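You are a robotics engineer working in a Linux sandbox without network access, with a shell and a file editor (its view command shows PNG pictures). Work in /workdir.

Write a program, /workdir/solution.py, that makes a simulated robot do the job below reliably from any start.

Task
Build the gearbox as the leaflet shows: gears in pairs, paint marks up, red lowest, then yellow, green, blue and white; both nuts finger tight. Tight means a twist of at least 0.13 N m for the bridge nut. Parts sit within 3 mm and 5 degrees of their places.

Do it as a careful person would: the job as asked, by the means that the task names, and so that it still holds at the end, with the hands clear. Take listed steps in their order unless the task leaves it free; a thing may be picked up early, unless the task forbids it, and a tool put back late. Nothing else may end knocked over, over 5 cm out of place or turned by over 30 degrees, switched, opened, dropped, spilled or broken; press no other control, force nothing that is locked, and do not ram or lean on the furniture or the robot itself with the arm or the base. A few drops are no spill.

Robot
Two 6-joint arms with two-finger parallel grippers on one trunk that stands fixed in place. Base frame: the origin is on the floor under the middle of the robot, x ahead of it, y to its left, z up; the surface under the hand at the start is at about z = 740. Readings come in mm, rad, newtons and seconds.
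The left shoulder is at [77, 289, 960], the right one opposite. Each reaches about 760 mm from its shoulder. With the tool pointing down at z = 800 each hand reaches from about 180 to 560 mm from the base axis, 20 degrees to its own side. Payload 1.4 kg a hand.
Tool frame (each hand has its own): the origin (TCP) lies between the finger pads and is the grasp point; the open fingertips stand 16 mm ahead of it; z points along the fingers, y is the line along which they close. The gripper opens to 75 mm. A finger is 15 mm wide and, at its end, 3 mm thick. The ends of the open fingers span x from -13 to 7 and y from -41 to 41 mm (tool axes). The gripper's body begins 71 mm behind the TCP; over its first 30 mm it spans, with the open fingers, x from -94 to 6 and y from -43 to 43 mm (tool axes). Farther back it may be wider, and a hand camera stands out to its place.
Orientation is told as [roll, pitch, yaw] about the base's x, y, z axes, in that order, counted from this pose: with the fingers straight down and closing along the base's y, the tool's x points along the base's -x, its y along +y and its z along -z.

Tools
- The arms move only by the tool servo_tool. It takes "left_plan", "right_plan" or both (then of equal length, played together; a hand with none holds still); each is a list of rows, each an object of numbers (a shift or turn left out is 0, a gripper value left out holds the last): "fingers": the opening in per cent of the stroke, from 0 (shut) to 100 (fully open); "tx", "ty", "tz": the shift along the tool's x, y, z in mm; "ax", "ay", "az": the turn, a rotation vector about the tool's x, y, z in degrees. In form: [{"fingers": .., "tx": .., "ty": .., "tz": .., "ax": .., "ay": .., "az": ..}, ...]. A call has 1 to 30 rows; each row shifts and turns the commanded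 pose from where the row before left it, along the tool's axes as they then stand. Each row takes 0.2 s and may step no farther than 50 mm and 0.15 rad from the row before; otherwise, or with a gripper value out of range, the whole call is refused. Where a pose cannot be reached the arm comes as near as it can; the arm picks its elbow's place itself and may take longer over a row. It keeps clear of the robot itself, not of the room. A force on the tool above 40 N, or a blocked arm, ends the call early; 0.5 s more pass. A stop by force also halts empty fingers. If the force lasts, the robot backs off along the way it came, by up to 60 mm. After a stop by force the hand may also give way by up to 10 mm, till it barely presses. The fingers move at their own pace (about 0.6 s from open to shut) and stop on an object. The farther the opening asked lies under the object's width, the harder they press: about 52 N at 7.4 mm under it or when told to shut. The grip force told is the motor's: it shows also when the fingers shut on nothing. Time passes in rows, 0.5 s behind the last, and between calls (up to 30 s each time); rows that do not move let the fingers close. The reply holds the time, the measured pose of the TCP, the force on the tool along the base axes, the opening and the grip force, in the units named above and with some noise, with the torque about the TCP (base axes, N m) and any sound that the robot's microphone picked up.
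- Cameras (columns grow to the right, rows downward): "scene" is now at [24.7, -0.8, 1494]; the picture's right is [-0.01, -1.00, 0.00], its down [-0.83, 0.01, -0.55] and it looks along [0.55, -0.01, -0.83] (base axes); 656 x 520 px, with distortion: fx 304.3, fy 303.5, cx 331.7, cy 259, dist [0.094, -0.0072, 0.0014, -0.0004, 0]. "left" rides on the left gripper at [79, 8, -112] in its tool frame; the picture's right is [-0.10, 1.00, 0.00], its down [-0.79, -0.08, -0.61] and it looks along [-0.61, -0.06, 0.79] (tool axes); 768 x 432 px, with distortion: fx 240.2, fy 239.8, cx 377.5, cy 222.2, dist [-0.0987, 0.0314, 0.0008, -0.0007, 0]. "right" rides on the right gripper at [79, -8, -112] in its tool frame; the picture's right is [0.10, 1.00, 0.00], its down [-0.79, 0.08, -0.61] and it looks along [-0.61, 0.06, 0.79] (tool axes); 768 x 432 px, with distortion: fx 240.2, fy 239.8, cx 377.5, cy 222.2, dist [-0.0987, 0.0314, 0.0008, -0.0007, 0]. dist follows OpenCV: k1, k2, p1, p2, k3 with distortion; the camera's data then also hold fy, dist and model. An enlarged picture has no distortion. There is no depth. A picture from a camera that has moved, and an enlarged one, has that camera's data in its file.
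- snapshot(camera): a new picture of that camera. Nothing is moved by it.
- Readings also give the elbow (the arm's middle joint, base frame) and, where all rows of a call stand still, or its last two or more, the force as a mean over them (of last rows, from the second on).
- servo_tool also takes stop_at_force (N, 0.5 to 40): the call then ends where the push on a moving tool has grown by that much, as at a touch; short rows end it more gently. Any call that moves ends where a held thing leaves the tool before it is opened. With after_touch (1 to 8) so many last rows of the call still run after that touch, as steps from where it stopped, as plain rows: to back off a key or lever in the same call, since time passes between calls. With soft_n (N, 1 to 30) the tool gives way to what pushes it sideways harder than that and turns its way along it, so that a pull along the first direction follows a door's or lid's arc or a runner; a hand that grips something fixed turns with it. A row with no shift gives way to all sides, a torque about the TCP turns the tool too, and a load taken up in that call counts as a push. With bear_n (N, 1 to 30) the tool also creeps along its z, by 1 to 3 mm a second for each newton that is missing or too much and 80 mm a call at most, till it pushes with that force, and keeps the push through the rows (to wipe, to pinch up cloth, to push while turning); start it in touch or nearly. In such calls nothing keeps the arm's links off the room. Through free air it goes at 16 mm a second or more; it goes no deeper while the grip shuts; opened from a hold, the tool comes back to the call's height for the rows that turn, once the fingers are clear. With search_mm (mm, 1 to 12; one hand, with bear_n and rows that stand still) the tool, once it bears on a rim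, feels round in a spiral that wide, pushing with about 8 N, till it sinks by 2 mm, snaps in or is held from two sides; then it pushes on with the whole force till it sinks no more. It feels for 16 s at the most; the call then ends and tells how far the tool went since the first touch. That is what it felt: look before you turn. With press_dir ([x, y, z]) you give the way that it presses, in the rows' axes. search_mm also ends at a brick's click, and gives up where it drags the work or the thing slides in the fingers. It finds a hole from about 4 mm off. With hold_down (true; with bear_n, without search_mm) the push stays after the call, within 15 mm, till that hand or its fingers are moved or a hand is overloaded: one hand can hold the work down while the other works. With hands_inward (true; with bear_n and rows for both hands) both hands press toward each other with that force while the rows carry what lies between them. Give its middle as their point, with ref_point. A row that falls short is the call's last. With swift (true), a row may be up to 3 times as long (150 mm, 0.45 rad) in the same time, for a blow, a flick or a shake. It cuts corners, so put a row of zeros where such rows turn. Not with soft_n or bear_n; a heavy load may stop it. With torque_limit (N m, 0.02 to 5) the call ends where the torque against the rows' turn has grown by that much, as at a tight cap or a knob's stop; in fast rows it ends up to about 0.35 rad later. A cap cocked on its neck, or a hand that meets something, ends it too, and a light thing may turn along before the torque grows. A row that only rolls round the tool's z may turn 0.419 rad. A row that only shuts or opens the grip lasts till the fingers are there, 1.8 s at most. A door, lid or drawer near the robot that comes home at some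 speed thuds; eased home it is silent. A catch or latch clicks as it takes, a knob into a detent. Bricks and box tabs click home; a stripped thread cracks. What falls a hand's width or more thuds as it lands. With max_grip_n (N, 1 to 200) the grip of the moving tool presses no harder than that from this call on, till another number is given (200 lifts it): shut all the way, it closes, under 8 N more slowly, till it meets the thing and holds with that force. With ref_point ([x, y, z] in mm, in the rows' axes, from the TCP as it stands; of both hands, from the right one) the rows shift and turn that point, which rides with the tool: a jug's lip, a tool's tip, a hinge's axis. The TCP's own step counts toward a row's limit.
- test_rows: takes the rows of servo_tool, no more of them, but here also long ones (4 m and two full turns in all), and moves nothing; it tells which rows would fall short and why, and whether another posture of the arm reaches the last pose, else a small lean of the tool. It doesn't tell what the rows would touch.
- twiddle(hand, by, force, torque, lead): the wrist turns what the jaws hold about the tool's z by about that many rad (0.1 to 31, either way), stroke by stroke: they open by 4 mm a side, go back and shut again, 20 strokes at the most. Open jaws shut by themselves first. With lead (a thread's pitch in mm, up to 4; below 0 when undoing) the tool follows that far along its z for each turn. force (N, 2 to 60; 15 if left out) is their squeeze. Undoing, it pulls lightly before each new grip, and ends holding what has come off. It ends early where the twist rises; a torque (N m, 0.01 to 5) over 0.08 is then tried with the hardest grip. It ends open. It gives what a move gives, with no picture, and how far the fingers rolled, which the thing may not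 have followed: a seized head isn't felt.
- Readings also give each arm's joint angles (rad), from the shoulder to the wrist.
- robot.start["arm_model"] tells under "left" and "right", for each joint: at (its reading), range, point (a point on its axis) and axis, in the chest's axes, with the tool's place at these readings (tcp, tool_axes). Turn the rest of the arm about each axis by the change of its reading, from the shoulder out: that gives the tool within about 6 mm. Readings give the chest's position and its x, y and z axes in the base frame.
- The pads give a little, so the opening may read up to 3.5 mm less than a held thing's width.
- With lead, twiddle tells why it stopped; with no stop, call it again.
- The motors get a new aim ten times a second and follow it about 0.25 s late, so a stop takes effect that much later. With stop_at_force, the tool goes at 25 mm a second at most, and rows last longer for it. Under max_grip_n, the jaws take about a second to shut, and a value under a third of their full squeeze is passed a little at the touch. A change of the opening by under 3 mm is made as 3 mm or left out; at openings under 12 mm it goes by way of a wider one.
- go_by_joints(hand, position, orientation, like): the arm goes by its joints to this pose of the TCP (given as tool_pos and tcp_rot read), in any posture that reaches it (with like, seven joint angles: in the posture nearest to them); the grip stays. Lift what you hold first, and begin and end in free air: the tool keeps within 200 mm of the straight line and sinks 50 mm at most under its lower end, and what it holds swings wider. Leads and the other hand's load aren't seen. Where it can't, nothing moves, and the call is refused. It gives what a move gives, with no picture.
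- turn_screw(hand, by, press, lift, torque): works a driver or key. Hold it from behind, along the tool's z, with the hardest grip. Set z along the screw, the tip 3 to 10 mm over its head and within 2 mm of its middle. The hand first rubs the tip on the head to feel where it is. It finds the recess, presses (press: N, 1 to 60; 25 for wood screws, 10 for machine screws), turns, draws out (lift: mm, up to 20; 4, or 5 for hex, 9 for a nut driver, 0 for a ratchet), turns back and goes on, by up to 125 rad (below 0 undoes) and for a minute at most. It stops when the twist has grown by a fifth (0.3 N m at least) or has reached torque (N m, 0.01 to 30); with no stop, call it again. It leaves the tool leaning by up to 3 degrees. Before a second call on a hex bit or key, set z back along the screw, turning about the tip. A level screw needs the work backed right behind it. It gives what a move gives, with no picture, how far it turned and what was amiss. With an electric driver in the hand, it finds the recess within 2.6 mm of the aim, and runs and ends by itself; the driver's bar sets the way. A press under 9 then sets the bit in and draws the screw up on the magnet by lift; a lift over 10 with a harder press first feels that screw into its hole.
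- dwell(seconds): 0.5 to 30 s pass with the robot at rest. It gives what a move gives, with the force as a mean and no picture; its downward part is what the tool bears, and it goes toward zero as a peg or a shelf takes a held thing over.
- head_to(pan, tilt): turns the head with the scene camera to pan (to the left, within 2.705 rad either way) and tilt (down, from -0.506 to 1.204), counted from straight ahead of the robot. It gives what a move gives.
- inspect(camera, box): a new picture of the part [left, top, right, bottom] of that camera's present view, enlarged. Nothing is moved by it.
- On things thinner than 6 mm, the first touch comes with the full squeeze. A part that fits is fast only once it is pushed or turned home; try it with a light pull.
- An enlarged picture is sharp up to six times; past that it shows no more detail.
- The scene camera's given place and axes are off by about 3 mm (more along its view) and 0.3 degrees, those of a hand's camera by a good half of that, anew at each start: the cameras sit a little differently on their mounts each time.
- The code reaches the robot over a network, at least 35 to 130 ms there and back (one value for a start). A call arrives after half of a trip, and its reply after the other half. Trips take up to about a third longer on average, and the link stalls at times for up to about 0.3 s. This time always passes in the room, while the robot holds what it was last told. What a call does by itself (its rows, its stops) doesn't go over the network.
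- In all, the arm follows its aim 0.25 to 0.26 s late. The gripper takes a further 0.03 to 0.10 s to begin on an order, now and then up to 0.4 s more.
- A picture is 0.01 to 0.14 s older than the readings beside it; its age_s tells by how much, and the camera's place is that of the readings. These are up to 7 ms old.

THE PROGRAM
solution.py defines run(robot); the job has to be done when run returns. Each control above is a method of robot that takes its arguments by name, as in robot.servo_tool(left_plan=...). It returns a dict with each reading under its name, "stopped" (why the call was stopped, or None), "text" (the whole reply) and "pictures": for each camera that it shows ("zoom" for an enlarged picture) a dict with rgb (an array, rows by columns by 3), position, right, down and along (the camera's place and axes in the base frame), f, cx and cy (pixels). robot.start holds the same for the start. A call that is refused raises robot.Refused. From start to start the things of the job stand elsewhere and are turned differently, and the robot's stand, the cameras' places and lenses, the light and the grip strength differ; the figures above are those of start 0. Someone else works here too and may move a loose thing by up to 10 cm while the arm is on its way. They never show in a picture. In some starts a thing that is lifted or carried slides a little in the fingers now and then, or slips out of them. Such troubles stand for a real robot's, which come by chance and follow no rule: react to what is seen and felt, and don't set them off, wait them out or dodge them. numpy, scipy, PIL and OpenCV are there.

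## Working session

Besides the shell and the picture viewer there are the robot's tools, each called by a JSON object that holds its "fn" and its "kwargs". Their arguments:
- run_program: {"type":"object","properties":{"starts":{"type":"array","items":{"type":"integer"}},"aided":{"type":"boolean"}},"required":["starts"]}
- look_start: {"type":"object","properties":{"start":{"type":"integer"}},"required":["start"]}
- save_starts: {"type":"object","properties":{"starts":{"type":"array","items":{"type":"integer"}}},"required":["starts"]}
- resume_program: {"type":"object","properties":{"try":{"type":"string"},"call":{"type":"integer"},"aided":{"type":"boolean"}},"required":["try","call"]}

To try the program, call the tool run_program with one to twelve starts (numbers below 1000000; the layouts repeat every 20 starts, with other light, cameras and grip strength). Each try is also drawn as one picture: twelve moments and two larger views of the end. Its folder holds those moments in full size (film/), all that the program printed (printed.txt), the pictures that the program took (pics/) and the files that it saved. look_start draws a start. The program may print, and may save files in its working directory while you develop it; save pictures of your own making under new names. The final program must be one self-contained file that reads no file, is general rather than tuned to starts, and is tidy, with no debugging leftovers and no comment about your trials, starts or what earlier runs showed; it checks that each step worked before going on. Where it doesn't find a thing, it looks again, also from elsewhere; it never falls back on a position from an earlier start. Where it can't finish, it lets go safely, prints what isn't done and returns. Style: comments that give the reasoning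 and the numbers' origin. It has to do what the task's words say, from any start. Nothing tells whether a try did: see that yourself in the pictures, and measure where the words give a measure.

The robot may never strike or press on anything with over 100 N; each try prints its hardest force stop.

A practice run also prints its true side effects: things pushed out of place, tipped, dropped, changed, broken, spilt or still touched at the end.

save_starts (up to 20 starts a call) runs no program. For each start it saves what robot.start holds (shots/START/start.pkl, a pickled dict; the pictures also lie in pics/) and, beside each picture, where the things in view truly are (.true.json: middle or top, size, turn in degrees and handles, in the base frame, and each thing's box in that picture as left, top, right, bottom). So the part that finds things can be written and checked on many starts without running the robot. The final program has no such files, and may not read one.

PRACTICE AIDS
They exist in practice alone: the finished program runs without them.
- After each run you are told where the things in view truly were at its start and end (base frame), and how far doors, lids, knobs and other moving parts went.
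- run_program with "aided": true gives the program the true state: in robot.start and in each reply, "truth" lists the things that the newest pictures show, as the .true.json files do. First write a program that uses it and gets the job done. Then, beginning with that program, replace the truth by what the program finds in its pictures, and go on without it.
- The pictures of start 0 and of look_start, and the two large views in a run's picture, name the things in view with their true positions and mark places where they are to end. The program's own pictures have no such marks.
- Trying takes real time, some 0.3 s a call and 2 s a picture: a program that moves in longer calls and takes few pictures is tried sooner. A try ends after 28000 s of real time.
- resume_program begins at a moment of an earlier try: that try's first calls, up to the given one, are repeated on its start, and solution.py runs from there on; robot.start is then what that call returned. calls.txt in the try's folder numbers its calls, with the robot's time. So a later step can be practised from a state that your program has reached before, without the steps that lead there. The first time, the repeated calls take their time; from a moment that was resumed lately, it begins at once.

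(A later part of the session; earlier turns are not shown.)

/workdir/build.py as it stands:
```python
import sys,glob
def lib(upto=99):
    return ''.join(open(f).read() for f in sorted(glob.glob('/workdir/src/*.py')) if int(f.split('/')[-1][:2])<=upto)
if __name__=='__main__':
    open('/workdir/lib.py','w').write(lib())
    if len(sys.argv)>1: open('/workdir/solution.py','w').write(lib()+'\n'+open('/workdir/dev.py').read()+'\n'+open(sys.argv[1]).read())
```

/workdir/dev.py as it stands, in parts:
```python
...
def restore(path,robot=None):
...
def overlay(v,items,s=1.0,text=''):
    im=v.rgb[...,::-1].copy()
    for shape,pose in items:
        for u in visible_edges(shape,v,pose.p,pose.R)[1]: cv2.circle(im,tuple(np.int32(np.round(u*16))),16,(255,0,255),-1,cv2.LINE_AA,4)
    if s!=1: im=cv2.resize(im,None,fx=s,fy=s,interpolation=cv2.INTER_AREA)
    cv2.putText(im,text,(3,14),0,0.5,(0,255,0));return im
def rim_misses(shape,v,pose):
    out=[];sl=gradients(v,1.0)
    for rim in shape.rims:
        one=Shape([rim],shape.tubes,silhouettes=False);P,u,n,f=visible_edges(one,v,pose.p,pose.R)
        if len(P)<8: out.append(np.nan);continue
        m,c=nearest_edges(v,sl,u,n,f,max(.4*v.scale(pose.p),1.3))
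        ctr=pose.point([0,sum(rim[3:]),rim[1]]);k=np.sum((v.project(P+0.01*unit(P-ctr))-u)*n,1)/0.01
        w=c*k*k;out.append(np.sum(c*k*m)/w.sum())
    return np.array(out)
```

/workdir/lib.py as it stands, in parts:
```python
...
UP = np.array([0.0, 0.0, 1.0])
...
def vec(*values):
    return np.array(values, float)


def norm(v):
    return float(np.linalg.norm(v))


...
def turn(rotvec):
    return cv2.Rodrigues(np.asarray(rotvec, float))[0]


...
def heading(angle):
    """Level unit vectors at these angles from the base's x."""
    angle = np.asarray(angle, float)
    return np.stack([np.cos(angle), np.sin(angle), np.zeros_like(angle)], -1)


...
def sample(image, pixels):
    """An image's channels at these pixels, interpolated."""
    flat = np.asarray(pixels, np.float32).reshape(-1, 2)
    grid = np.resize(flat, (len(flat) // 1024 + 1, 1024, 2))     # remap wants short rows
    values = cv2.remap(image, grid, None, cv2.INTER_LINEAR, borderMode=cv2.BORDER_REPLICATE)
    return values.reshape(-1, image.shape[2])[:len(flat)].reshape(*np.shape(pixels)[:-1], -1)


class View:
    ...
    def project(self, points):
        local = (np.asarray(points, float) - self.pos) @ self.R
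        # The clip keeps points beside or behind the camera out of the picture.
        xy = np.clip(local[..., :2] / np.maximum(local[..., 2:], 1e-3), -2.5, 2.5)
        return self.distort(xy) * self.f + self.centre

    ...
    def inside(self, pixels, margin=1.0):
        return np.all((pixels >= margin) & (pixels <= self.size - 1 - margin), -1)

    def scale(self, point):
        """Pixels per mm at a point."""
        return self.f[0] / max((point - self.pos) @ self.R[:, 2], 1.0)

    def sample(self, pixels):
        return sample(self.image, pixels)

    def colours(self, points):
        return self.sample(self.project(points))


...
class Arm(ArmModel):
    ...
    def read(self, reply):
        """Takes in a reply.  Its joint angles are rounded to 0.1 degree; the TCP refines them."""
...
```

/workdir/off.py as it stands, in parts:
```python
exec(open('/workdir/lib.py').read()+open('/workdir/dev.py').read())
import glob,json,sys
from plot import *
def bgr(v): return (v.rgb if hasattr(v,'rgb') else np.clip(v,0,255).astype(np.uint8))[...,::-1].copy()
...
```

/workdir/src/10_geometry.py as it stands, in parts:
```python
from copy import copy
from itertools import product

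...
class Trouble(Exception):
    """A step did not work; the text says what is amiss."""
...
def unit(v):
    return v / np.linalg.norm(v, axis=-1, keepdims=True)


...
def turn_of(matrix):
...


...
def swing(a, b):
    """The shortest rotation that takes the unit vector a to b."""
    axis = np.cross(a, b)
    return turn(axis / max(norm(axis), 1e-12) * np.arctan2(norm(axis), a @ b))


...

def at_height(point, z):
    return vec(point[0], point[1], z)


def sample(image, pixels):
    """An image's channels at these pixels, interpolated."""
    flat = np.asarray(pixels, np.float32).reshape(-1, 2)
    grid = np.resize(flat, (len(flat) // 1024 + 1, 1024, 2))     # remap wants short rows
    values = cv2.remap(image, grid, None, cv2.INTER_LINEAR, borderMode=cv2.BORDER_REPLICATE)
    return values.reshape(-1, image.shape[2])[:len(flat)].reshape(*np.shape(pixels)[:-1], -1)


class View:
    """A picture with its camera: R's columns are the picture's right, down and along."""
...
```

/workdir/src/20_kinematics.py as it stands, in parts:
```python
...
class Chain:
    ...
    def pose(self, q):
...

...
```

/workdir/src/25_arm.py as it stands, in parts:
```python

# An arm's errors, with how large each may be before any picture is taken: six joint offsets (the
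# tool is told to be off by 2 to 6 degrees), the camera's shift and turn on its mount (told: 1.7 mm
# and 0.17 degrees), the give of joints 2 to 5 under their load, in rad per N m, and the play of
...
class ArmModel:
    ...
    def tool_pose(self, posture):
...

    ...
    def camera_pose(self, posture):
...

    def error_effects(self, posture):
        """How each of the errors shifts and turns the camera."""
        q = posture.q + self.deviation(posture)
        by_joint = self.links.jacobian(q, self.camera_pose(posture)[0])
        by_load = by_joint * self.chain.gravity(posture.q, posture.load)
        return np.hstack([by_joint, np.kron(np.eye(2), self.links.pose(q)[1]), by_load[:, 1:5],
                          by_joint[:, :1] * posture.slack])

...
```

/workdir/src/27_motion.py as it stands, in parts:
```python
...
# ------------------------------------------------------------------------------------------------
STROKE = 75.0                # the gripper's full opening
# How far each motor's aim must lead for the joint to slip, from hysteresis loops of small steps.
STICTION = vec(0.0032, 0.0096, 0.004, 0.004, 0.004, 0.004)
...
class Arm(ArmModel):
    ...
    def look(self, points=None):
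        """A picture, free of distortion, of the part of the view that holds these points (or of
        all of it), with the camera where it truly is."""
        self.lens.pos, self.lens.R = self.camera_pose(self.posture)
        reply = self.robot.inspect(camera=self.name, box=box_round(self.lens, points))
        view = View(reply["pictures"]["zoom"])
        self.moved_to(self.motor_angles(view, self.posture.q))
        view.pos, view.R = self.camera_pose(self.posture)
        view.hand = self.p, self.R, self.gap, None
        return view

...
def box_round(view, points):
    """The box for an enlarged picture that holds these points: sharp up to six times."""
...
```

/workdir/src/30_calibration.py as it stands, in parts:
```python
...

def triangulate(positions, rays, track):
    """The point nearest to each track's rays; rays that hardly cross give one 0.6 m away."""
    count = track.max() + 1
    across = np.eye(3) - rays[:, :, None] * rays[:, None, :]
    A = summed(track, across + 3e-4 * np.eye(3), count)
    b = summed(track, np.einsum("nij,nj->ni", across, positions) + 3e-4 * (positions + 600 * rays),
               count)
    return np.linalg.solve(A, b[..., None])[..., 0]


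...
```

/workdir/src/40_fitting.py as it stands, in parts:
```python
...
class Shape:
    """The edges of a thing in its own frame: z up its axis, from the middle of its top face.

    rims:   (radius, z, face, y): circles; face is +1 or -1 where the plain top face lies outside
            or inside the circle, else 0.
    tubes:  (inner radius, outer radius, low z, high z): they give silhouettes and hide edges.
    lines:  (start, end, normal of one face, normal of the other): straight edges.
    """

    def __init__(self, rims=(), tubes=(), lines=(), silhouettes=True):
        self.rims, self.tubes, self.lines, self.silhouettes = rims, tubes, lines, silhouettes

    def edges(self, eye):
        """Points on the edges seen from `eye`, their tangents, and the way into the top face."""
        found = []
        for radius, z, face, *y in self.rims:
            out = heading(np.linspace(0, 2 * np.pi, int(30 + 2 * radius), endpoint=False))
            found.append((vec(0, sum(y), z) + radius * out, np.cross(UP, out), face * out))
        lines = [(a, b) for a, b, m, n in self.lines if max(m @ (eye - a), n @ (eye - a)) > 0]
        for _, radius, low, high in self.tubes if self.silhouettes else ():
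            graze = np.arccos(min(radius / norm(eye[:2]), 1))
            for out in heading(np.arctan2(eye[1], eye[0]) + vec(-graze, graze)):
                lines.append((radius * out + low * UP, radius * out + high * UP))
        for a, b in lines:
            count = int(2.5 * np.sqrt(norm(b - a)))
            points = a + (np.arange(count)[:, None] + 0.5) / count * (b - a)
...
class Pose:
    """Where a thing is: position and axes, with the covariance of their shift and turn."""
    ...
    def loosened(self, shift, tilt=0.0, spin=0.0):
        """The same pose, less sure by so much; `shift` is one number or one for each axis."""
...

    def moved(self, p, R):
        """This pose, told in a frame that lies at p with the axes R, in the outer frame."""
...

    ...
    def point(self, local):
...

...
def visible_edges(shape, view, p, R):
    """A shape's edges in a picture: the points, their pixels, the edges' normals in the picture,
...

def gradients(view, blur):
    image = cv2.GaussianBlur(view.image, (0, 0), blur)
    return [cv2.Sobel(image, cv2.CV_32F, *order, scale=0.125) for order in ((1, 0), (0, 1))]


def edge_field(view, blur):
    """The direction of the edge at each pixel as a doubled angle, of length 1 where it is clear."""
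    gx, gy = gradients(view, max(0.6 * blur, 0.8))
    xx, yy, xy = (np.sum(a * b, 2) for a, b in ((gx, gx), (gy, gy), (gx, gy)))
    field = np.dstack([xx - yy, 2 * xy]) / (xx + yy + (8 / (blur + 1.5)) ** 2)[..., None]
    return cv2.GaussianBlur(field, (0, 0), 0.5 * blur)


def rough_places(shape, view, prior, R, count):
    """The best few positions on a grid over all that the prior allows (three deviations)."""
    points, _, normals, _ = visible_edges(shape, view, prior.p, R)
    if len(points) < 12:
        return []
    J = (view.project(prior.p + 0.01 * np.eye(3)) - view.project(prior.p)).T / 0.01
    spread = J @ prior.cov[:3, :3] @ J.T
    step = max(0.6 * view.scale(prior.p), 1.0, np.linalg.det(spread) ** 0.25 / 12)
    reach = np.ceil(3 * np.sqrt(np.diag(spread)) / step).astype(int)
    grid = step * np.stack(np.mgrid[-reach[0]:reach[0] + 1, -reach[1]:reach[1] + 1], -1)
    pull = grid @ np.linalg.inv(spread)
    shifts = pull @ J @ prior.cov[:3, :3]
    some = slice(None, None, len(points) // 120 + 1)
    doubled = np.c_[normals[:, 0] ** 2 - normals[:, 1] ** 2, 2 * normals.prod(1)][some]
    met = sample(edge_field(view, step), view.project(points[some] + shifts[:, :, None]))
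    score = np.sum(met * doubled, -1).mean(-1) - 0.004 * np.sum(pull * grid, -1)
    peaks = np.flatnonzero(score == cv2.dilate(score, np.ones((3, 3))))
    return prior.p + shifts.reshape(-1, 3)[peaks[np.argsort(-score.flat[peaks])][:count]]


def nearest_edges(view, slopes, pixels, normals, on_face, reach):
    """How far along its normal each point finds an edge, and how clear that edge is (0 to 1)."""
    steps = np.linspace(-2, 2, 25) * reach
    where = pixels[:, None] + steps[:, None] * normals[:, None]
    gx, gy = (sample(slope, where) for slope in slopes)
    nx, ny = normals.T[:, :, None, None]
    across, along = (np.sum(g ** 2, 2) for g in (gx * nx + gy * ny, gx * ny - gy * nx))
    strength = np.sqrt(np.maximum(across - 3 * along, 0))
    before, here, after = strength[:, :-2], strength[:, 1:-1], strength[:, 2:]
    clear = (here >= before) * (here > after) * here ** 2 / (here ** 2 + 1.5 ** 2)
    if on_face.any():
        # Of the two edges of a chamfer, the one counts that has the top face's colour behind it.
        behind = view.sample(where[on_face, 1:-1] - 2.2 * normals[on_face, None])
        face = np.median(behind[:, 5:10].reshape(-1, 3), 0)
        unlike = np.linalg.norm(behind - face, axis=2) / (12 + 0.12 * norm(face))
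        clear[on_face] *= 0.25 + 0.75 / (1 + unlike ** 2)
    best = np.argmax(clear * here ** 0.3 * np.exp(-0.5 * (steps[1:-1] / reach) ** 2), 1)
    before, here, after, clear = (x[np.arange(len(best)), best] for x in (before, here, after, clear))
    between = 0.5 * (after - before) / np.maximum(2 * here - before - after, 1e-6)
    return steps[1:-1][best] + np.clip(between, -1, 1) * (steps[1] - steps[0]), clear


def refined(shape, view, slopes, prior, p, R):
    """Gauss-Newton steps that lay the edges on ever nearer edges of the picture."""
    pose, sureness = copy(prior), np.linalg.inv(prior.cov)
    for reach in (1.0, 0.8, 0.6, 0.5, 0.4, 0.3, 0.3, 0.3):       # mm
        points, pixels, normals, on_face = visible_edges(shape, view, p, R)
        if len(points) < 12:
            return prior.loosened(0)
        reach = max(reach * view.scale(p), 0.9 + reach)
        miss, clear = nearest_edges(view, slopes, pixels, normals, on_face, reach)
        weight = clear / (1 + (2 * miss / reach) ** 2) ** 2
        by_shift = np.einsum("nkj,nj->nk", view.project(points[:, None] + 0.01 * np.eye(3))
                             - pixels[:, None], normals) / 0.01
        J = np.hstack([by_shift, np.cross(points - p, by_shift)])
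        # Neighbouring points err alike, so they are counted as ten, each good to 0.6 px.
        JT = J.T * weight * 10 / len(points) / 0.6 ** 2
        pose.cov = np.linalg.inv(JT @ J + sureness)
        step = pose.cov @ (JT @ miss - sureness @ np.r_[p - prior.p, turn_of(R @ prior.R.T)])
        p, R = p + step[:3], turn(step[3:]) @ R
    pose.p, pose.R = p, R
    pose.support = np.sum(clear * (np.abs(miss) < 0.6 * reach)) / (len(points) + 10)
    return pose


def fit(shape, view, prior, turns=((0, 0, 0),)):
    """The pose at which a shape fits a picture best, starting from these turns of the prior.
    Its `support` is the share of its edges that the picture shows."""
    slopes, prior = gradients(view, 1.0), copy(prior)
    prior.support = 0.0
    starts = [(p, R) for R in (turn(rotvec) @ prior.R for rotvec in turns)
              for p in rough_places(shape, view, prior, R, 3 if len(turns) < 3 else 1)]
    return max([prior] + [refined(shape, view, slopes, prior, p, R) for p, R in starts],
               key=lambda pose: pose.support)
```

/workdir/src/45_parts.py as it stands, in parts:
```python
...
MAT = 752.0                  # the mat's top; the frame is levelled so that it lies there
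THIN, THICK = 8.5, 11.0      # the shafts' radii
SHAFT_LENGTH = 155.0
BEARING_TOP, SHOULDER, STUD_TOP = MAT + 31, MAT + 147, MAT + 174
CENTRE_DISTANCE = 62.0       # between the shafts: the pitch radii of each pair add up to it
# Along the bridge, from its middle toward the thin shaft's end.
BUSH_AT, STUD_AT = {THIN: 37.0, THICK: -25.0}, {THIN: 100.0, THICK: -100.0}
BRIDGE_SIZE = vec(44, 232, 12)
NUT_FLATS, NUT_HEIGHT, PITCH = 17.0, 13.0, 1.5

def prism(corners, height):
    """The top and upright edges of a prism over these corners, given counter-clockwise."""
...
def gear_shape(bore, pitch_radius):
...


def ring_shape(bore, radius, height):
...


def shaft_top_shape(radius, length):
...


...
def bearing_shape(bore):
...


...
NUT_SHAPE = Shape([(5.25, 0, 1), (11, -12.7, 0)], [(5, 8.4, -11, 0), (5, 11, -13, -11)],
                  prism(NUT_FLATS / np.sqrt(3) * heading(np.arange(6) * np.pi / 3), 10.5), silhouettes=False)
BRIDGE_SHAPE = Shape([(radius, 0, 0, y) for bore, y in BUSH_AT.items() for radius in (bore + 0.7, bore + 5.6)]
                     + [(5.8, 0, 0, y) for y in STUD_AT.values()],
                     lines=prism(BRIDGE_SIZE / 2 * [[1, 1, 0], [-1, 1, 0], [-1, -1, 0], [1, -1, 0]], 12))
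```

View /workdir/pics/m.png

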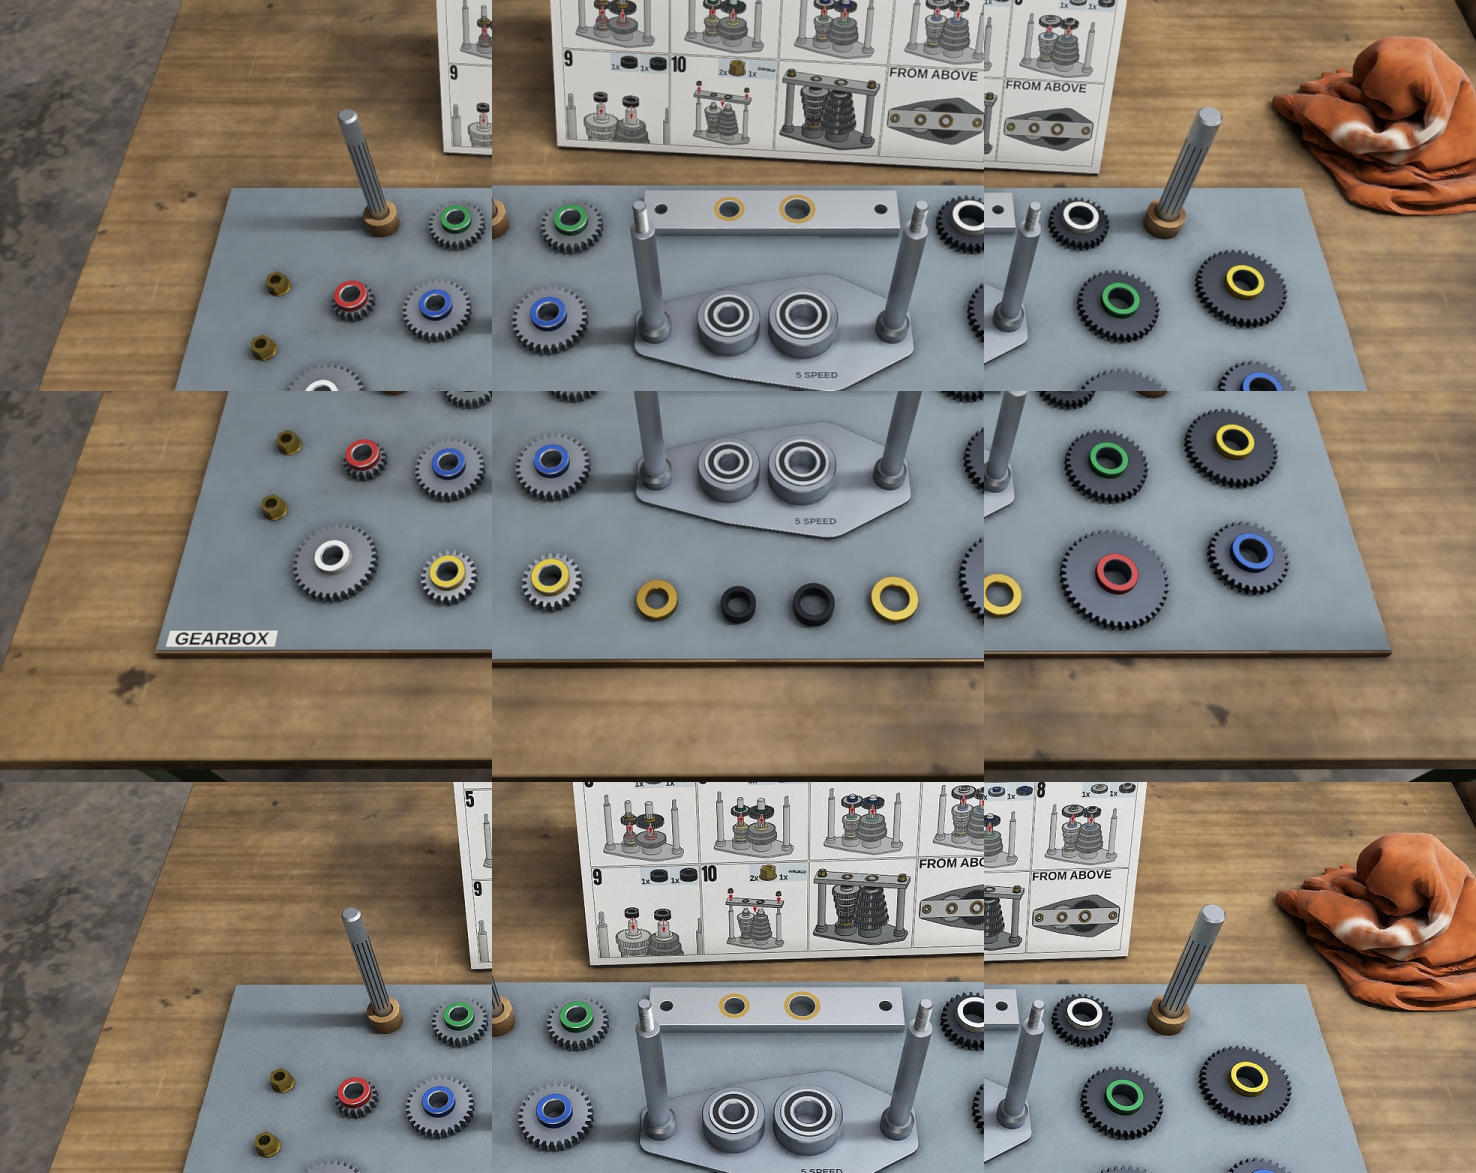

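```bash
cd /workdir && python - <<'E'
s=open('src/40_fitting.py').read()
a=s.index('def rough_places');b=s.index('def nearest_edges')
s=s[:a]+'''def edge_scores(shape, view, p, R, shifts, blur):
    """How well a shape's edges run along the picture's when it is shifted so from p."""
    points, _, normals, _ = visible_edges(shape, view, p, R)
    if len(points) < 12:
        return np.full(shifts.shape[:-1], -1.0)
    some = slice(None, None, len(points) // 100 + 1)
    doubled = np.c_[normals[:, 0] ** 2 - normals[:, 1] ** 2, 2 * normals.prod(1)][some]
    met = sample(edge_field(view, blur), view.project(points[some] + shifts[..., None, :]))
    return np.sum(met * doubled, -1).mean(-1)


def peaks(score, count):
    """The flat indices of the highest local maxima of a map."""
    index = np.flatnonzero((score == cv2.dilate(score, np.ones((3, 3)))) & (score > -0.5))
    return index[np.argsort(-score.flat[index])][:count]


def rough_places(shape, view, prior, R, count):
    """The best few positions on a grid over all that the prior allows (three deviations)."""
    J = (view.project(prior.p + 0.01 * np.eye(3)) - view.project(prior.p)).T / 0.01
    spread = J @ prior.cov[:3, :3] @ J.T + 1e-3 * np.eye(2)
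    step = max(0.6 * view.scale(prior.p), 1.0, np.linalg.det(spread) ** 0.25 / 12)
    reach = np.ceil(np.minimum(3 * np.sqrt(np.diag(spread)) / step, 60)).astype(int)
    grid = step * np.stack(np.mgrid[-reach[0]:reach[0] + 1, -reach[1]:reach[1] + 1], -1)
    pull = grid @ np.linalg.inv(spread)
    shifts = pull @ J @ prior.cov[:3, :3]
    score = edge_scores(shape, view, prior.p, R, shifts, step) - 0.004 * np.sum(pull * grid, -1)
    return prior.p + shifts.reshape(-1, 3)[peaks(score, count)]


'''+s[b:]
open('src/40_fitting.py','w').write(s)
E
cat >> src/45_parts.py <<'E'

# Top faces as the cameras show them: a colour, and the range of its brightest channel.
TINTS = {"red": ((200, 60, 55), 60, 255), "yellow": ((205, 180, 55), 70, 255),
         "green": ((55, 150, 85), 50, 255), "blue": ((55, 95, 195), 60, 255),
         "white": ((210, 210, 210), 125, 255), "black": ((40, 40, 44), 0, 95),
         "brass": ((170, 135, 55), 40, 255), "steel": ((150, 150, 155), 40, 255)}


class Part:
    """A part of the kit.  `height` is that of its top face when it stands on the mat, `width` what
    the fingers take it by, and `mark` the radius and place of a circle on which its tint shows."""

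    def __init__(self, name, shape, height, width, tint, mark, bore=0.0, mass=0.0, teeth=0):
        self.name, self.shape, self.height, self.width, self.tint = name, shape, height, width, tint
        self.mark = vec(0, mark[1], 0) + mark[0] * heading(np.arange(12) * np.pi / 6)
        self.bore, self.mass, self.teeth = bore, mass, teeth
        self.pose = None


def steel(radius, bore, height):
    """The mass (kg) of a steel ring."""
    return 7.85e-6 * np.pi * (radius ** 2 - bore ** 2) * height


def shaft(name, radius):
    return Part(name, shaft_top_shape(radius, 120), SHAFT_LENGTH, 2 * radius, "steel", (3, 0), radius,
                steel(radius, 0, SHAFT_LENGTH))


def ring(name, bore, radius, height, tint):
    return Part(name, ring_shape(bore, radius, height), height, 2 * radius, tint, (bore + 3, 0), bore,
                steel(radius, bore, height))


def gear(colour, bore, teeth):
    """The gears are of module 2, so the number of teeth is also the pitch radius."""
    return Part(f"{colour} {'bright' if bore == THIN else 'dark'} gear", gear_shape(bore, teeth), 19,
                2 * bore + 13, colour, (bore + 3.7, 0), bore, steel(teeth - 1, bore, 13), teeth)


class Kit:
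    """All the parts; `rings` go onto the shafts in this order, as the leaflet shows."""

    def __init__(self):
        self.shafts = [shaft("thin shaft", THIN), shaft("thick shaft", THICK)]
        self.gears = [gear(colour, bore, teeth)
                      for colour, small in (("red", 18), ("yellow", 22), ("green", 26), ("blue", 30), ("white", 34))
                      for bore, teeth in ((THIN, small), (THICK, 62 - small))]
        self.rings = [ring("small collar", THIN, 16.5, 8, "brass"), ring("large collar", THICK, 19, 8, "brass"),
                      *self.gears,
                      ring("small sleeve", THIN, 14, 12, "black"), ring("large sleeve", THICK, 16.5, 12, "black")]
        self.bridge = Part("bridge", BRIDGE_SHAPE, 12, 44, "brass", (THICK + 3.2, BUSH_AT[THICK]), mass=0.3)
        self.nuts = [Part(name, NUT_SHAPE, NUT_HEIGHT, NUT_FLATS, "brass", (7, 0), mass=0.02)
                     for name in ("first nut", "second nut")]
        self.bearings = [Part(name, bearing_shape(bore), BEARING_TOP - MAT, 0, "black", (bore + 6.5, 0), bore)
                         for name, bore in (("small bearing", THIN), ("large bearing", THICK))]
E
cat > src/50_survey.py <<'E'


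# ------------------------------------------------------------------------------------------------
# Finding the parts on the mat with the scene camera.
# ------------------------------------------------------------------------------------------------
def tint_likeness(colours, tint):
    """0 to 1: by hue and saturation, which the light changes little, and a wide range of shade."""
    colour, darkest, brightest = TINTS[tint]
    chroma = lambda c: (c + 10) / np.sum(c + 10, -1, keepdims=True)
    shade = colours.max(-1)
    astray = np.maximum(darkest - shade, 0) + np.maximum(shade - brightest, 0)
    unlike = np.sum((chroma(colours) - chroma(vec(*colour))) ** 2, -1)
    return np.exp(-0.5 * (unlike / 0.11 ** 2 + (astray / 20) ** 2))


def toothed(view, pose, teeth):
    """0 to 1: how much of the flicker along a gear's pitch circle has the rhythm of its teeth."""
    angles = np.arange(360) * np.pi / 180
    grey = view.colours(pose.point(teeth * heading(angles) - 7 * UP)).mean(1)
    power = np.abs(np.fft.rfft(grey)) ** 2
    return power[teeth - 1:teeth + 2].sum() / (power[12:60].sum() + 1e4)


def likeness(part, view, pose):
    """0 to 1: how surely the thing that was fitted at this pose is that part."""
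    value = pose.support * np.median(tint_likeness(view.colours(pose.point(part.mark)), part.tint))
    return value * min(1, 0.1 + 2 * toothed(view, pose, part.teeth)) if part.teeth else value


def candidates(part, view, area):
    """Where in an area (x0, x1, y0, y1) of the mat a picture shows things like a part: a list of
    (likeness, pose).  The tint picks the places at which the edges are tried."""
    step, found = 1.5, []
    x, y = np.mgrid[area[0]:area[1]:step, area[2]:area[3]:step]
    places = np.dstack([x, y, np.full_like(x, MAT + part.height)])
    middle = places.mean((0, 1))
    spins = {NUT_SHAPE: np.radians([-20, 0, 20]), BRIDGE_SHAPE: np.radians(np.arange(-45, 46, 3))}
    for spin in spins.get(part.shape, [0.0]):
        R = turn(spin * UP)
        pixels = view.project(places[:, :, None] + part.mark[::2] @ R.T)
        likely = ((tint_likeness(view.sample(pixels), part.tint).mean(-1) > 0.4)
                  & view.inside(pixels).all(-1))
        if likely.any():
            score = np.full(x.shape, -1.0)
            score[likely] = edge_scores(part.shape, view, middle, R, places[likely] - middle,
                                        step * view.scale(middle))
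            found += [(score.flat[i], places.reshape(-1, 3)[i], R) for i in peaks(score, 4)]
    poses = [fit(part.shape, view, Pose(p, R, (1.5, 1.5, 0.3), 0.005, 0.15))
             for _, p, R in sorted(found, key=lambda f: -f[0])[:6 if len(spins.get(part.shape, [])) else 4]]
    return [(likeness(part, view, pose), pose) for pose in poses]
E
python build.py; cat > t21.py <<'E'
from off import *
for s in map(int,sys.argv[1].split()):
    arms,shots,tiles,dev=restore(f'runs/012_start{s}/cal.pkl');k=Kit();print('start',s)
    for part in k.shafts+k.rings+[k.bridge,k.nuts[0]]+k.bearings:
        t0=time.time();c=[]
        for v,area in tiles: c+=[(l,p,v) for l,p in candidates(part,v,area)]
        c.sort(key=lambda x:-x[0]);o=[]
        for x in c:
            if all(norm(x[1].p-y[1].p)>10 for y in o): o.append(x)
        l,p,v=o[0]
        print('%-18s'%part.name,'%.1fs'%(time.time()-t0),'sup %.2f'%p.support,np.median(v.colours(p.point(part.mark)),0).round(),'%.2f'%(toothed(v,p,part.teeth) if part.teeth else 0),' '.join('%.2f %s'%(l,p.p[:2].round()) for l,p,v in o[:3]))
E
python t21.py "1 10"
```

```text
start 1
thin shaft         2.9s sup 0.74 [127. 131. 138.] 0.00 0.74 [601. 232.] 0.43 [585. 225.] 0.40 [ 582. -287.]
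thick shaft        2.6s sup 0.70 [171. 177. 184.] 0.00 0.70 [ 600. -297.] 0.35 [ 581. -287.] 0.33 [601. 229.]
small collar       1.9s sup 0.72 [183. 148.  67.] 0.00 0.71 [365.  68.] 0.29 [386. 157.] 0.27 [ 364. -121.]
large collar       2.0s sup 0.74 [223. 199.  99.] 0.00 0.67 [ 365. -124.] 0.36 [ 526. -362.] 0.25 [366.  66.]
red bright gear    0.4s sup 0.73 [185.  55.  54.] 0.74 0.72 [504. 247.]
red dark gear      0.5s sup 0.67 [210.  88.  88.] 0.81 0.45 [ 381. -225.] 0.01 [501. 246.]
yellow bright gear 1.4s sup 0.49 [222. 200.  68.] 0.94 0.48 [381. 155.] 0.12 [605.  11.] 0.05 [360.  69.]
yellow dark gear   1.5s sup 0.71 [233. 215.  85.] 0.49 0.66 [ 518. -356.] 0.08 [605. -51.] 0.04 [ 361. -120.]
green bright gear  0.9s sup 0.73 [ 61. 149.  84.] 0.69 0.72 [596. 156.] 0.01 [ 496. -233.] 0.01 [601. 146.]
green dark gear    0.9s sup 0.84 [ 79. 174. 104.] 0.58 0.80 [ 498. -235.] 0.05 [594. 151.] 0.01 [580. 153.]
blue bright gear   0.4s sup 0.62 [ 54.  92. 187.] 0.85 0.62 [493. 166.] 0.09 [ 399. -344.]
blue dark gear     0.3s sup 0.72 [ 83. 126. 213.] 0.76 0.60 [ 401. -346.] 0.13 [489. 165.]
white bright gear  2.2s sup 0.57 [229. 231. 229.] 0.89 0.57 [396. 257.] 0.06 [ 577. -291.] 0.04 [595. 156.]
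white dark gear    2.4s sup 0.83 [229. 230. 229.] 0.45 0.83 [ 596. -210.] 0.07 [594. 157.] 0.06 [492. 167.]
small sleeve       2.0s sup 0.75 [38. 40. 44.] 0.00 0.74 [361.   3.] 0.24 [358. -57.] 0.09 [ 602. -215.]
large sleeve       1.9s sup 0.75 [42. 44. 49.] 0.00 0.75 [361. -58.] 0.29 [496.  12.] 0.23 [358.   4.]
bridge             18.8s sup 0.66 [183. 152.  84.] 0.00 0.59 [610. -26.] 0.22 [360. -94.] 0.18 [382. 183.]
first nut          3.6s sup 0.70 [100.  86.  43.] 0.00 0.62 [452. 323.] 0.61 [524. 323.] 0.15 [597. 222.]
small bearing      1.6s sup 0.90 [51. 52. 56.] 0.00 0.89 [482.  11.] 0.28 [351. -56.] 0.14 [348.   3.]
large bearing      1.6s sup 0.88 [51. 53. 57.] 0.00 0.88 [482. -52.] 0.19 [349. -54.] 0.15 [580. 152.]
start 10
thin shaft         2.6s sup 0.80 [132. 138. 146.] 0.00 0.79 [582. 225.] 0.56 [ 585. -298.] 0.48 [458.  68.]
thick shaft        2.4s sup 0.79 [185. 191. 200.] 0.00 0.78 [ 583. -297.] 0.33 [615.  44.] 0.33 [581. 222.]
small collar       1.8s sup 0.72 [194. 160.  75.] 0.00 0.70 [351.  64.] 0.28 [590. 228.] 0.28 [371. 152.]
large collar       1.8s sup 0.78 [233. 208. 107.] 0.00 0.69 [ 351. -127.] 0.31 [ 510. -363.] 0.26 [349.  66.]
red bright gear    0.3s sup 0.78 [197.  58.  56.] 0.69 0.77 [487. 240.]
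red dark gear      0.4s sup 0.81 [218.  92.  94.] 0.84 0.53 [ 367. -227.] 0.03 [486. 237.]
yellow bright gear 1.2s sup 0.58 [231. 209.  73.] 0.89 0.58 [366. 149.] 0.17 [587.   7.] 0.07 [345.  62.]
yellow dark gear   1.3s sup 0.91 [243. 225.  92.] 0.54 0.84 [ 502. -357.] 0.08 [587. -54.] 0.04 [344.  63.]
green bright gear  1.1s sup 0.72 [ 64. 160.  90.] 0.75 0.72 [577. 150.] 0.05 [ 480. -239.] 0.01 [587. 150.]
green dark gear    1.2s sup 0.90 [ 84. 185. 113.] 0.62 0.85 [ 482. -237.] 0.02 [573. 149.] 0.01 [552. 160.]
blue bright gear   0.6s sup 0.65 [ 56. 101. 200.] 0.86 0.65 [477. 160.] 0.13 [ 385. -346.] 0.00 [470. 137.]
blue dark gear     0.6s sup 0.81 [ 88. 133. 224.] 0.76 0.66 [ 387. -348.] 0.16 [473. 160.] 0.00 [477. 136.]
white bright gear  2.3s sup 0.70 [240. 241. 241.] 0.93 0.70 [381. 250.] 0.05 [ 579. -214.] 0.05 [587.   7.]
white dark gear    2.6s sup 0.89 [238. 240. 241.] 0.37 0.75 [ 579. -212.] 0.06 [426. 310.] 0.05 [ 482. -237.]
small sleeve       2.1s sup 0.74 [41. 42. 48.] 0.00 0.73 [346.  -1.] 0.25 [481.   6.] 0.22 [343. -60.]
large sleeve       1.8s sup 0.73 [45. 47. 54.] 0.00 0.72 [346. -61.] 0.31 [344.  -0.] 0.29 [480.   8.]
bridge             18.0s sup 0.72 [197. 165.  89.] 0.00 0.65 [592. -30.] 0.24 [ 348. -101.] 0.23 [366. 175.]
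first nut          3.2s sup 0.77 [101.  87.  43.] 0.00 0.68 [506. 315.] 0.65 [436. 315.] 0.19 [648. 271.]
small bearing      1.5s sup 0.89 [53. 56. 61.] 0.00 0.88 [466.   7.] 0.24 [336. -59.] 0.20 [335.   2.]
large bearing      1.5s sup 0.87 [55. 57. 63.] 0.00 0.87 [466. -55.] 0.16 [ 568. -206.] 0.11 [475. 234.]
```

```bash
cd /workdir && python - <<'E'
s=open('src/45_parts.py').read()
s=s.replace('''# Along the bridge, from its middle toward the thin shaft's end.
BUSH_AT, STUD_AT = {THIN: 37.0, THICK: -25.0}, {THIN: 100.0, THICK: -100.0}
BRIDGE_SIZE = vec(44, 232, 12)
''','''# The base and the bridge have their origin on the thick shaft's axis and y toward the thin one's.
SHAFT_AT, STUD_AT = {THIN: 62.0, THICK: 0.0}, {THIN: 125.0, THICK: -75.0}
BRIDGE_MIDDLE, BRIDGE_SIZE = vec(0, 25, 0), vec(44, 232, 12)
''').replace('CENTRE_DISTANCE = 62.0       # between the shafts: the pitch radii of each pair add up to it\n','')
s=s.replace('BUSH_AT.items()','SHAFT_AT.items()').replace("lines=prism(BRIDGE_SIZE / 2 * [[1, 1, 0], [-1, 1, 0], [-1, -1, 0], [1, -1, 0]], 12))","lines=prism(BRIDGE_MIDDLE + BRIDGE_SIZE / 2 * [[1, 1, 0], [-1, 1, 0], [-1, -1, 0], [1, -1, 0]], 12),\n                     period=2 * np.pi)")
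s=s.replace("10.5), silhouettes=False)","10.5),\n                  silhouettes=False, period=np.pi / 3)")
s=s.replace('(THICK + 3.2, BUSH_AT[THICK])','THICK + 3.2').replace('"steel", (3, 0)','"steel", 3').replace('(bore + 3, 0), bore','bore + 3, bore').replace('(bore + 3.7, 0)','bore + 3.7').replace('"brass", (7, 0)','"brass", 7').replace('(bore + 6.5, 0), bore)','bore + 6.5, bore)')
s=s.replace('vec(0, mark[1], 0) + mark[0] * heading','mark * heading').replace('the radius and place of a circle','the radius of a circle')
s=s.replace('((200, 60, 55), 60','((200, 70, 68), 60').replace('((55, 95, 195), 60','((65, 108, 200), 60')
open('src/45_parts.py','w').write(s)
s=open('src/40_fitting.py').read()
s=s.replace('''straight edges.
    """

    def __init__(self, rims=(), tubes=(), lines=(), silhouettes=True):
        self.rims, self.tubes, self.lines, self.silhouettes = rims, tubes, lines, silhouettes
''','''straight edges.
    period: the turn about z after which it looks the same; 0 for a round thing.
    """

    def __init__(self, rims=(), tubes=(), lines=(), silhouettes=True, period=0.0):
        self.rims, self.tubes, self.lines = rims, tubes, lines
        self.silhouettes, self.period = silhouettes, period

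    def round_part(self):
        """The edges that stay where they are as the thing turns about its z."""
        return Shape([rim for rim in self.rims if not any(rim[3:])], self.tubes, (), self.silhouettes)
''')
s=s.replace('def gradients(view, blur):','@lru_cache(maxsize=4)\ndef gradients(view, blur):').replace('def edge_field(view, blur):','@lru_cache(maxsize=8)\ndef edge_field(view, blur):')
s=s.replace('edge_field(view, blur), view.project','edge_field(view, round(blur, 1)), view.project')
s=s.replace('def nearest_edges(view, slopes, pixels','def nearest_edges(view, pixels').replace('for slope in slopes)','for slope in gradients(view, 1.0))').replace('def refined(shape, view, slopes, prior','def refined(shape, view, prior').replace('nearest_edges(view, slopes, ','nearest_edges(view, ').replace('refined(shape, view, slopes, ','refined(shape, view, ').replace('slopes, prior = gradients(view, 1.0), copy(prior)','prior = copy(prior)')
s=s.replace('            return prior.loosened(0)','            return prior')
open('src/40_fitting.py','w').write(s)
s=open('dev.py').read().replace('out=[];sl=gradients(v,1.0)','out=[]').replace('nearest_edges(v,sl,','nearest_edges(v,');open('dev.py','w').write(s)
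s=open('src/10_geometry.py').read().replace('from itertools','from functools import lru_cache\nfrom itertools').replace('''def at_height(''','''def rigid_fit(a, b):
    """The shift and turn that bring the points a nearest to the points b."""
    a, b = np.array(a), np.array(b)
    R = Rotation.align_vectors(b - b.mean(0), a - a.mean(0))[0].as_matrix()
    return b.mean(0) - R @ a.mean(0), R


def at_height(''');open('src/10_geometry.py','w').write(s)
s=open('src/50_survey.py').read()
s=s[:s.index('def candidates')]+'''def search(part, tiles):
    """The poses at which pictures show a part on the mat, the likeliest first.  A tile is a picture
    and an area (x0, x1, y0, y1).  The tint picks the places at which the edges are tried."""
    step, rough, found = 1.5, [], []
    for view, area in tiles:
        x, y = np.mgrid[area[0]:area[1]:step, area[2]:area[3]:step]
        places = np.dstack([x, y, np.full_like(x, MAT + part.height)])
        middle, pixels = places.mean((0, 1)), view.project(places[:, :, None] + part.mark[::3])
        likely = (tint_likeness(view.sample(pixels), part.tint).mean(-1) > 0.4) & view.inside(pixels).all(-1)
        score = np.full(x.shape, -1.0)
        score[likely] = edge_scores(part.shape.round_part(), view, middle, np.eye(3),
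                                    places[likely] - middle, step * view.scale(middle))
        rough += [(score.flat[i], view, places.reshape(-1, 3)[i]) for i in peaks(score, 5)]
    for _, view, p in sorted(rough, key=lambda r: -r[0])[:10]:
        turns = [turn(spin * UP) for spin in np.arange(0, part.shape.period or 0.01, 0.05)]
        R = max(turns, key=lambda R: edge_scores(part.shape, view, p, R, np.zeros(3), step * view.scale(p)))
        pose = fit(part.shape, view, Pose(p, R, (1.5, 1.5, 0.3), 0.005, 0.1))
        found.append((likeness(part, view, pose), pose))
    return [pose for value, pose in sorted(found, key=lambda f: -f[0]) if value > 0.3]


def scene_tiles(robot, pan=0.0, tilt=1.0):
    """Enlarged pictures of all of the table that the hands reach, with the area of each."""
    robot.head_to(pan=pan, tilt=tilt)
    lens, tiles = View(robot.snapshot(camera="scene")["pictures"]["scene"]), []
    for xs, ys in product(((280, 470), (470, 660)), ((-450, -150), (-150, 150), (150, 450))):
        corners = list(product(xs + vec(-25, 25), ys + vec(-25, 25), (MAT, MAT + SHAFT_LENGTH + 10)))
        reply = robot.inspect(camera="scene", box=box_round(lens, corners))
        tiles.append((View(reply["pictures"]["zoom"]), xs + ys))
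    return tiles


def level_frame(arms, shots, gears):
    """Turns and shifts the arms' common frame, which the bundle adjustment leaves up to some degrees
    off, so that the gears lie where the survey has them: on a level mat.  Returns their misses."""
    def move(shift, R):
        for arm in arms:
            arm.links = arm.links.moved(shift, R)
        for arm, posture, view in shots:
            arm.locate_view(view, posture)

    # The TCP's readings are right to some millimetres, which is good enough to find the gears by.
    move(*rigid_fit([arm.tool_pose(posture)[0] for arm, posture, _ in shots],
                    [arm.chain.pose(posture.q)[0] for arm, posture, _ in shots]))
    seen, surveyed = [], []
    for gear in gears:
        eyes, rays = [], []
        for _, _, view in shots:
            if norm(view.pos - gear.pose.p) < 430 and unit(view.pos - gear.pose.p)[2] > 0.45:
                pose = fit(gear.shape, view, Pose(gear.pose.p, shift=(7, 7, 3), tilt=0.01))
                if pose.support * np.median(tint_likeness(view.colours(pose.point(gear.mark)), gear.tint)) > 0.45:
                    eyes.append(view.pos)
                    rays.append(unit(pose.p - view.pos))
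        eyes, rays = np.array(eyes), np.array(rays)
        while len(eyes) >= 4:
            point = triangulate(eyes, rays, np.zeros(len(eyes), int), 0)[0]
            misses = np.linalg.norm(np.cross(point - eyes, rays), axis=1)
            if misses.max() < 1.5:
                seen.append(point)
                surveyed.append(gear.pose.p)
                break
            eyes, rays = eyes[misses < misses.max()], rays[misses < misses.max()]
    if len(seen) < 5:
        raise Trouble("the hand cameras show too few gears to level the frame by")
    shift, R = rigid_fit(seen, surveyed)
    move(shift, R)
    return shift + np.array(seen) @ R.T - surveyed
'''
open('src/50_survey.py','w').write(s)
s=open('src/30_calibration.py').read()
s=s.replace('def triangulate(positions, rays, track):','def triangulate(positions, rays, track, pull=3e-4):').replace('across + 3e-4 * np','across + pull * np').replace('+ 3e-4 * (positions','+ pull * (positions')
open('src/30_calibration.py','w').write(s)
s=open('src/27_motion.py').read()
s=s.replace('''        view.pos, view.R = self.camera_pose(self.posture)
        view.hand = self.p, self.R, self.gap, None
''','''        self.locate_view(view, self.posture, self.gap)
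''')
open('src/27_motion.py','w').write(s)
s=open('src/25_arm.py').read()
s=s.replace('''    def error_effects(''','''    def locate_view(self, view, posture, gap=STROKE):
        """Gives a picture of this hand's camera the true places of the camera and of the fingers."""
        view.pos, view.R = self.camera_pose(posture)
        view.hand = *self.tool_pose(posture), gap, None

    def error_effects(''').replace("\n# An arm's errors","STROKE = 75.0                # the gripper's full opening\n# An arm's errors")
open('src/25_arm.py','w').write(s)
s=open('src/27_motion.py').read().replace("STROKE = 75.0                # the gripper's full opening\n","");open('src/27_motion.py','w').write(s)
s=open('src/10_geometry.py').read().replace('''    flat = np.asarray(pixels, np.float32).reshape(-1, 2)
''','''    flat = np.asarray(pixels, np.float32).reshape(-1, 2)
''').replace("reshape(*np.shape(pixels)[:-1], -1)","reshape(*np.shape(pixels)[:-1], image.shape[2])");open('src/10_geometry.py','w').write(s)
E
python build.py; cat > t21.py <<'E'
from off import *
for s in map(int,sys.argv[1].split()):
    arms,shots,tiles,dev=restore(f'runs/012_start{s}/cal.pkl');k=Kit();print('start',s);t0=time.time();o=[]
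    for a in arms: a.links=a.chain
    for part in k.shafts+k.rings+[k.bridge,k.nuts[0]]+k.bearings:
        c=search(part,tiles);part.pose=c[0];o.append(np.r_[c[0].p[:2].round(),len(c)].astype(int).tolist())
    print(o,time.time()-t0);t0=time.time()
    m=level_frame(arms,shots,k.gears);print(m.T,time.time()-t0,np.degrees(turn_of(arms[0].links.R@arms[0].chain.R.T)))
E
python t21.py "1 5 10 14"
```

```text
start 1
[[601, 232, 3], [600, -297, 1], [365, 68, 1], [365, -124, 3], [504, 247, 1], [381, -225, 1], [381, 155, 1], [518, -356, 1], [596, 156, 1], [498, -235, 1], [493, 166, 1], [401, -346, 1], [396, 257, 1], [596, -210, 1], [361, 3, 1], [361, -58, 1], [610, -51, 2], [452, 323, 2], [482, 11, 1], [482, -52, 1]] 19.40230917930603<string>:31: RuntimeWarning: invalid value encountered in divide
Traceback (most recent call last):
  File "/workdir/t21.py", line 8, in <module>
    m=level_frame(arms,shots,k.gears);print(m.T,time.time()-t0,np.degrees(turn_of(arms[0].links.R@arms[0].chain.R.T)))
  File "<string>", line 996, in level_frame
off.Trouble: the hand cameras show too few gears to level the frame by
```

```bash
cd /workdir && cat > t22.py <<'E'
from off import *
arms,shots,tiles,dev=restore(f'runs/012_start1/cal.pkl');k=Kit()
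for a in arms: a.links=a.chain
for g in k.gears: g.pose=search(g,tiles)[0]
try: level_frame(arms,shots,k.gears)
except Trouble: pass
print(np.degrees(turn_of(arms[0].links.R@arms[0].chain.R.T)))
ims=[]
for g in k.gears[:3]:
  for i,(_,_,view) in enumerate(shots):
    if norm(view.pos - g.pose.p) < 430 and unit(view.pos - g.pose.p)[2] > 0.45:
        pose = fit(g.shape, view, Pose(g.pose.p, shift=(7, 7, 3), tilt=0.01))
        u=view.project(g.pose.p)
        if not view.inside(u,10): continue
        print(g.name,i,'%.2f %.2f'%(pose.support,view.scale(pose.p)),pose.p-g.pose.p)
        im=overlay(view,[(g.shape,pose)]);ims.append(cv2.resize(cv2.getRectSubPix(im,(90,90),tuple(u)),None,fx=2,fy=2))
grid(ims[:24],8)
E
python t22.py | head -24; wc -l lib.py
```

```text
[-0.05  0.37  0.24]
red bright gear 0 0.30 0.55 [-10.18  -6.05  -1.25]
red bright gear 1 0.38 0.62 [-10.23  -6.35  -0.48]
red bright gear 2 0.54 0.89 [-10.63  -5.17  -0.38]
red bright gear 5 0.48 0.80 [-10.85  -6.67  -2.54]
red bright gear 11 0.23 0.63 [-10.55  -5.15  -2.93]
red bright gear 12 0.11 0.58 [-5.87 -0.75 -1.08]
red dark gear 5 0.51 0.84 [-6.83  0.49 -0.42]
red dark gear 6 0.64 0.87 [-6.61 -1.28 -0.7 ]
red dark gear 9 0.21 0.65 [-5.36 -0.47 -0.89]
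red dark gear 14 0.37 0.66 [-6.86 -0.09 -0.44]
red dark gear 15 0.52 0.74 [-6.53  0.36 -0.12]
red dark gear 21 0.52 0.70 [-6.61 -0.94 -0.61]
red dark gear 22 0.36 0.65 [-7.29  0.61 -0.76]
red dark gear 23 0.38 0.81 [-6.67  0.54 -1.22]
red dark gear 24 0.56 1.08 [-6.96  0.07 -1.44]
red dark gear 25 0.33 0.84 [-5.88 -0.31 -1.26]
red dark gear 26 0.18 0.64 [-6.03  0.68 -0.57]
red dark gear 27 0.34 0.66 [-6.78 -0.56 -0.59]
yellow bright gear 0 0.34 0.62 [-6.38 -4.94 -0.01]
yellow bright gear 1 0.19 0.63 [-6.91 -4.57  0.54]
yellow bright gear 2 0.41 0.88 [-6.35 -3.5   0.19]
yellow bright gear 6 0.37 0.68 [-8.04 -6.3  -1.36]
yellow bright gear 7 0.53 0.69 [-7.45 -4.82 -0.95]
999 lib.py<string>:31: RuntimeWarning: invalid value encountered in divide
```

View /workdir/pics/m.png

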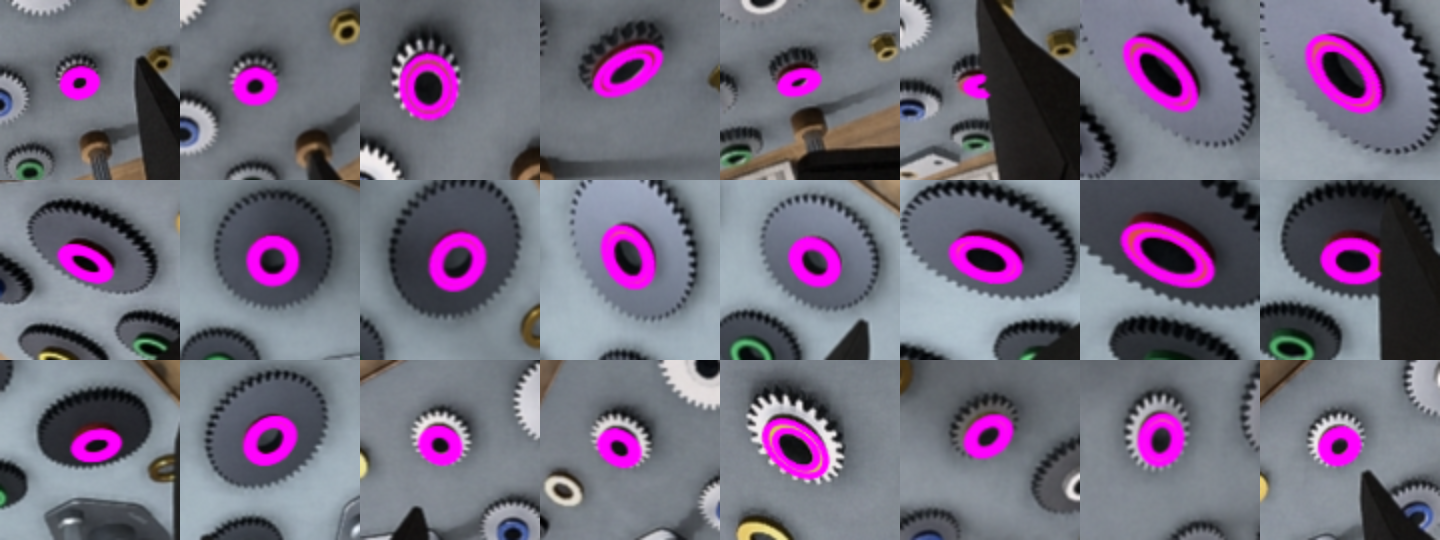

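```bash
cd /workdir && wc -l src/*; sed -i 's/gear.tint)) > 0.45/gear.tint)) > 0.25/' src/50_survey.py && python - <<'E'
s=open('/workdir/src/10_geometry.py').read().replace('return v / np.linalg.norm(v, axis=-1, keepdims=True)','return v / np.maximum(np.linalg.norm(v, axis=-1, keepdims=True), 1e-12)').replace('axis / max(norm(axis), 1e-12)','unit(axis)');open('/workdir/src/10_geometry.py','w').write(s)
E
python build.py; sed -i 's/print(o,time.time()-t0);//' t21.py; python t21.py "1 5 10 14"
```

```text
  143 src/10_geometry.py
   67 src/20_kinematics.py
   64 src/25_arm.py
  139 src/27_motion.py
  155 src/30_calibration.py
  225 src/40_fitting.py
  110 src/45_parts.py
   96 src/50_survey.py
  999 total
start 1
[[ 0.44  0.61 -2.46  0.33  1.08]
 [ 2.98 -1.71 -2.58  4.28 -2.97]
 [ 0.63  0.17  0.15 -0.55 -0.4 ]] 4.566487550735474 [0.   0.5  0.05]
start 5
[[-1.07 -0.02  1.15  0.06 -0.12]
 [-1.27  1.34 -0.84  2.3  -1.53]
 [ 0.    0.55 -0.62 -0.33  0.4 ]] 4.78898549079895 [ 0.02 -0.7  -1.  ]
start 10Traceback (most recent call last):
  File "/workdir/t21.py", line 8, in <module>
    m=level_frame(arms,shots,k.gears);print(m.T,time.time()-t0,np.degrees(turn_of(arms[0].links.R@arms[0].chain.R.T)))
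  File "<string>", line 996, in level_frame
off.Trouble: the hand cameras show too few gears to level the frame by
```

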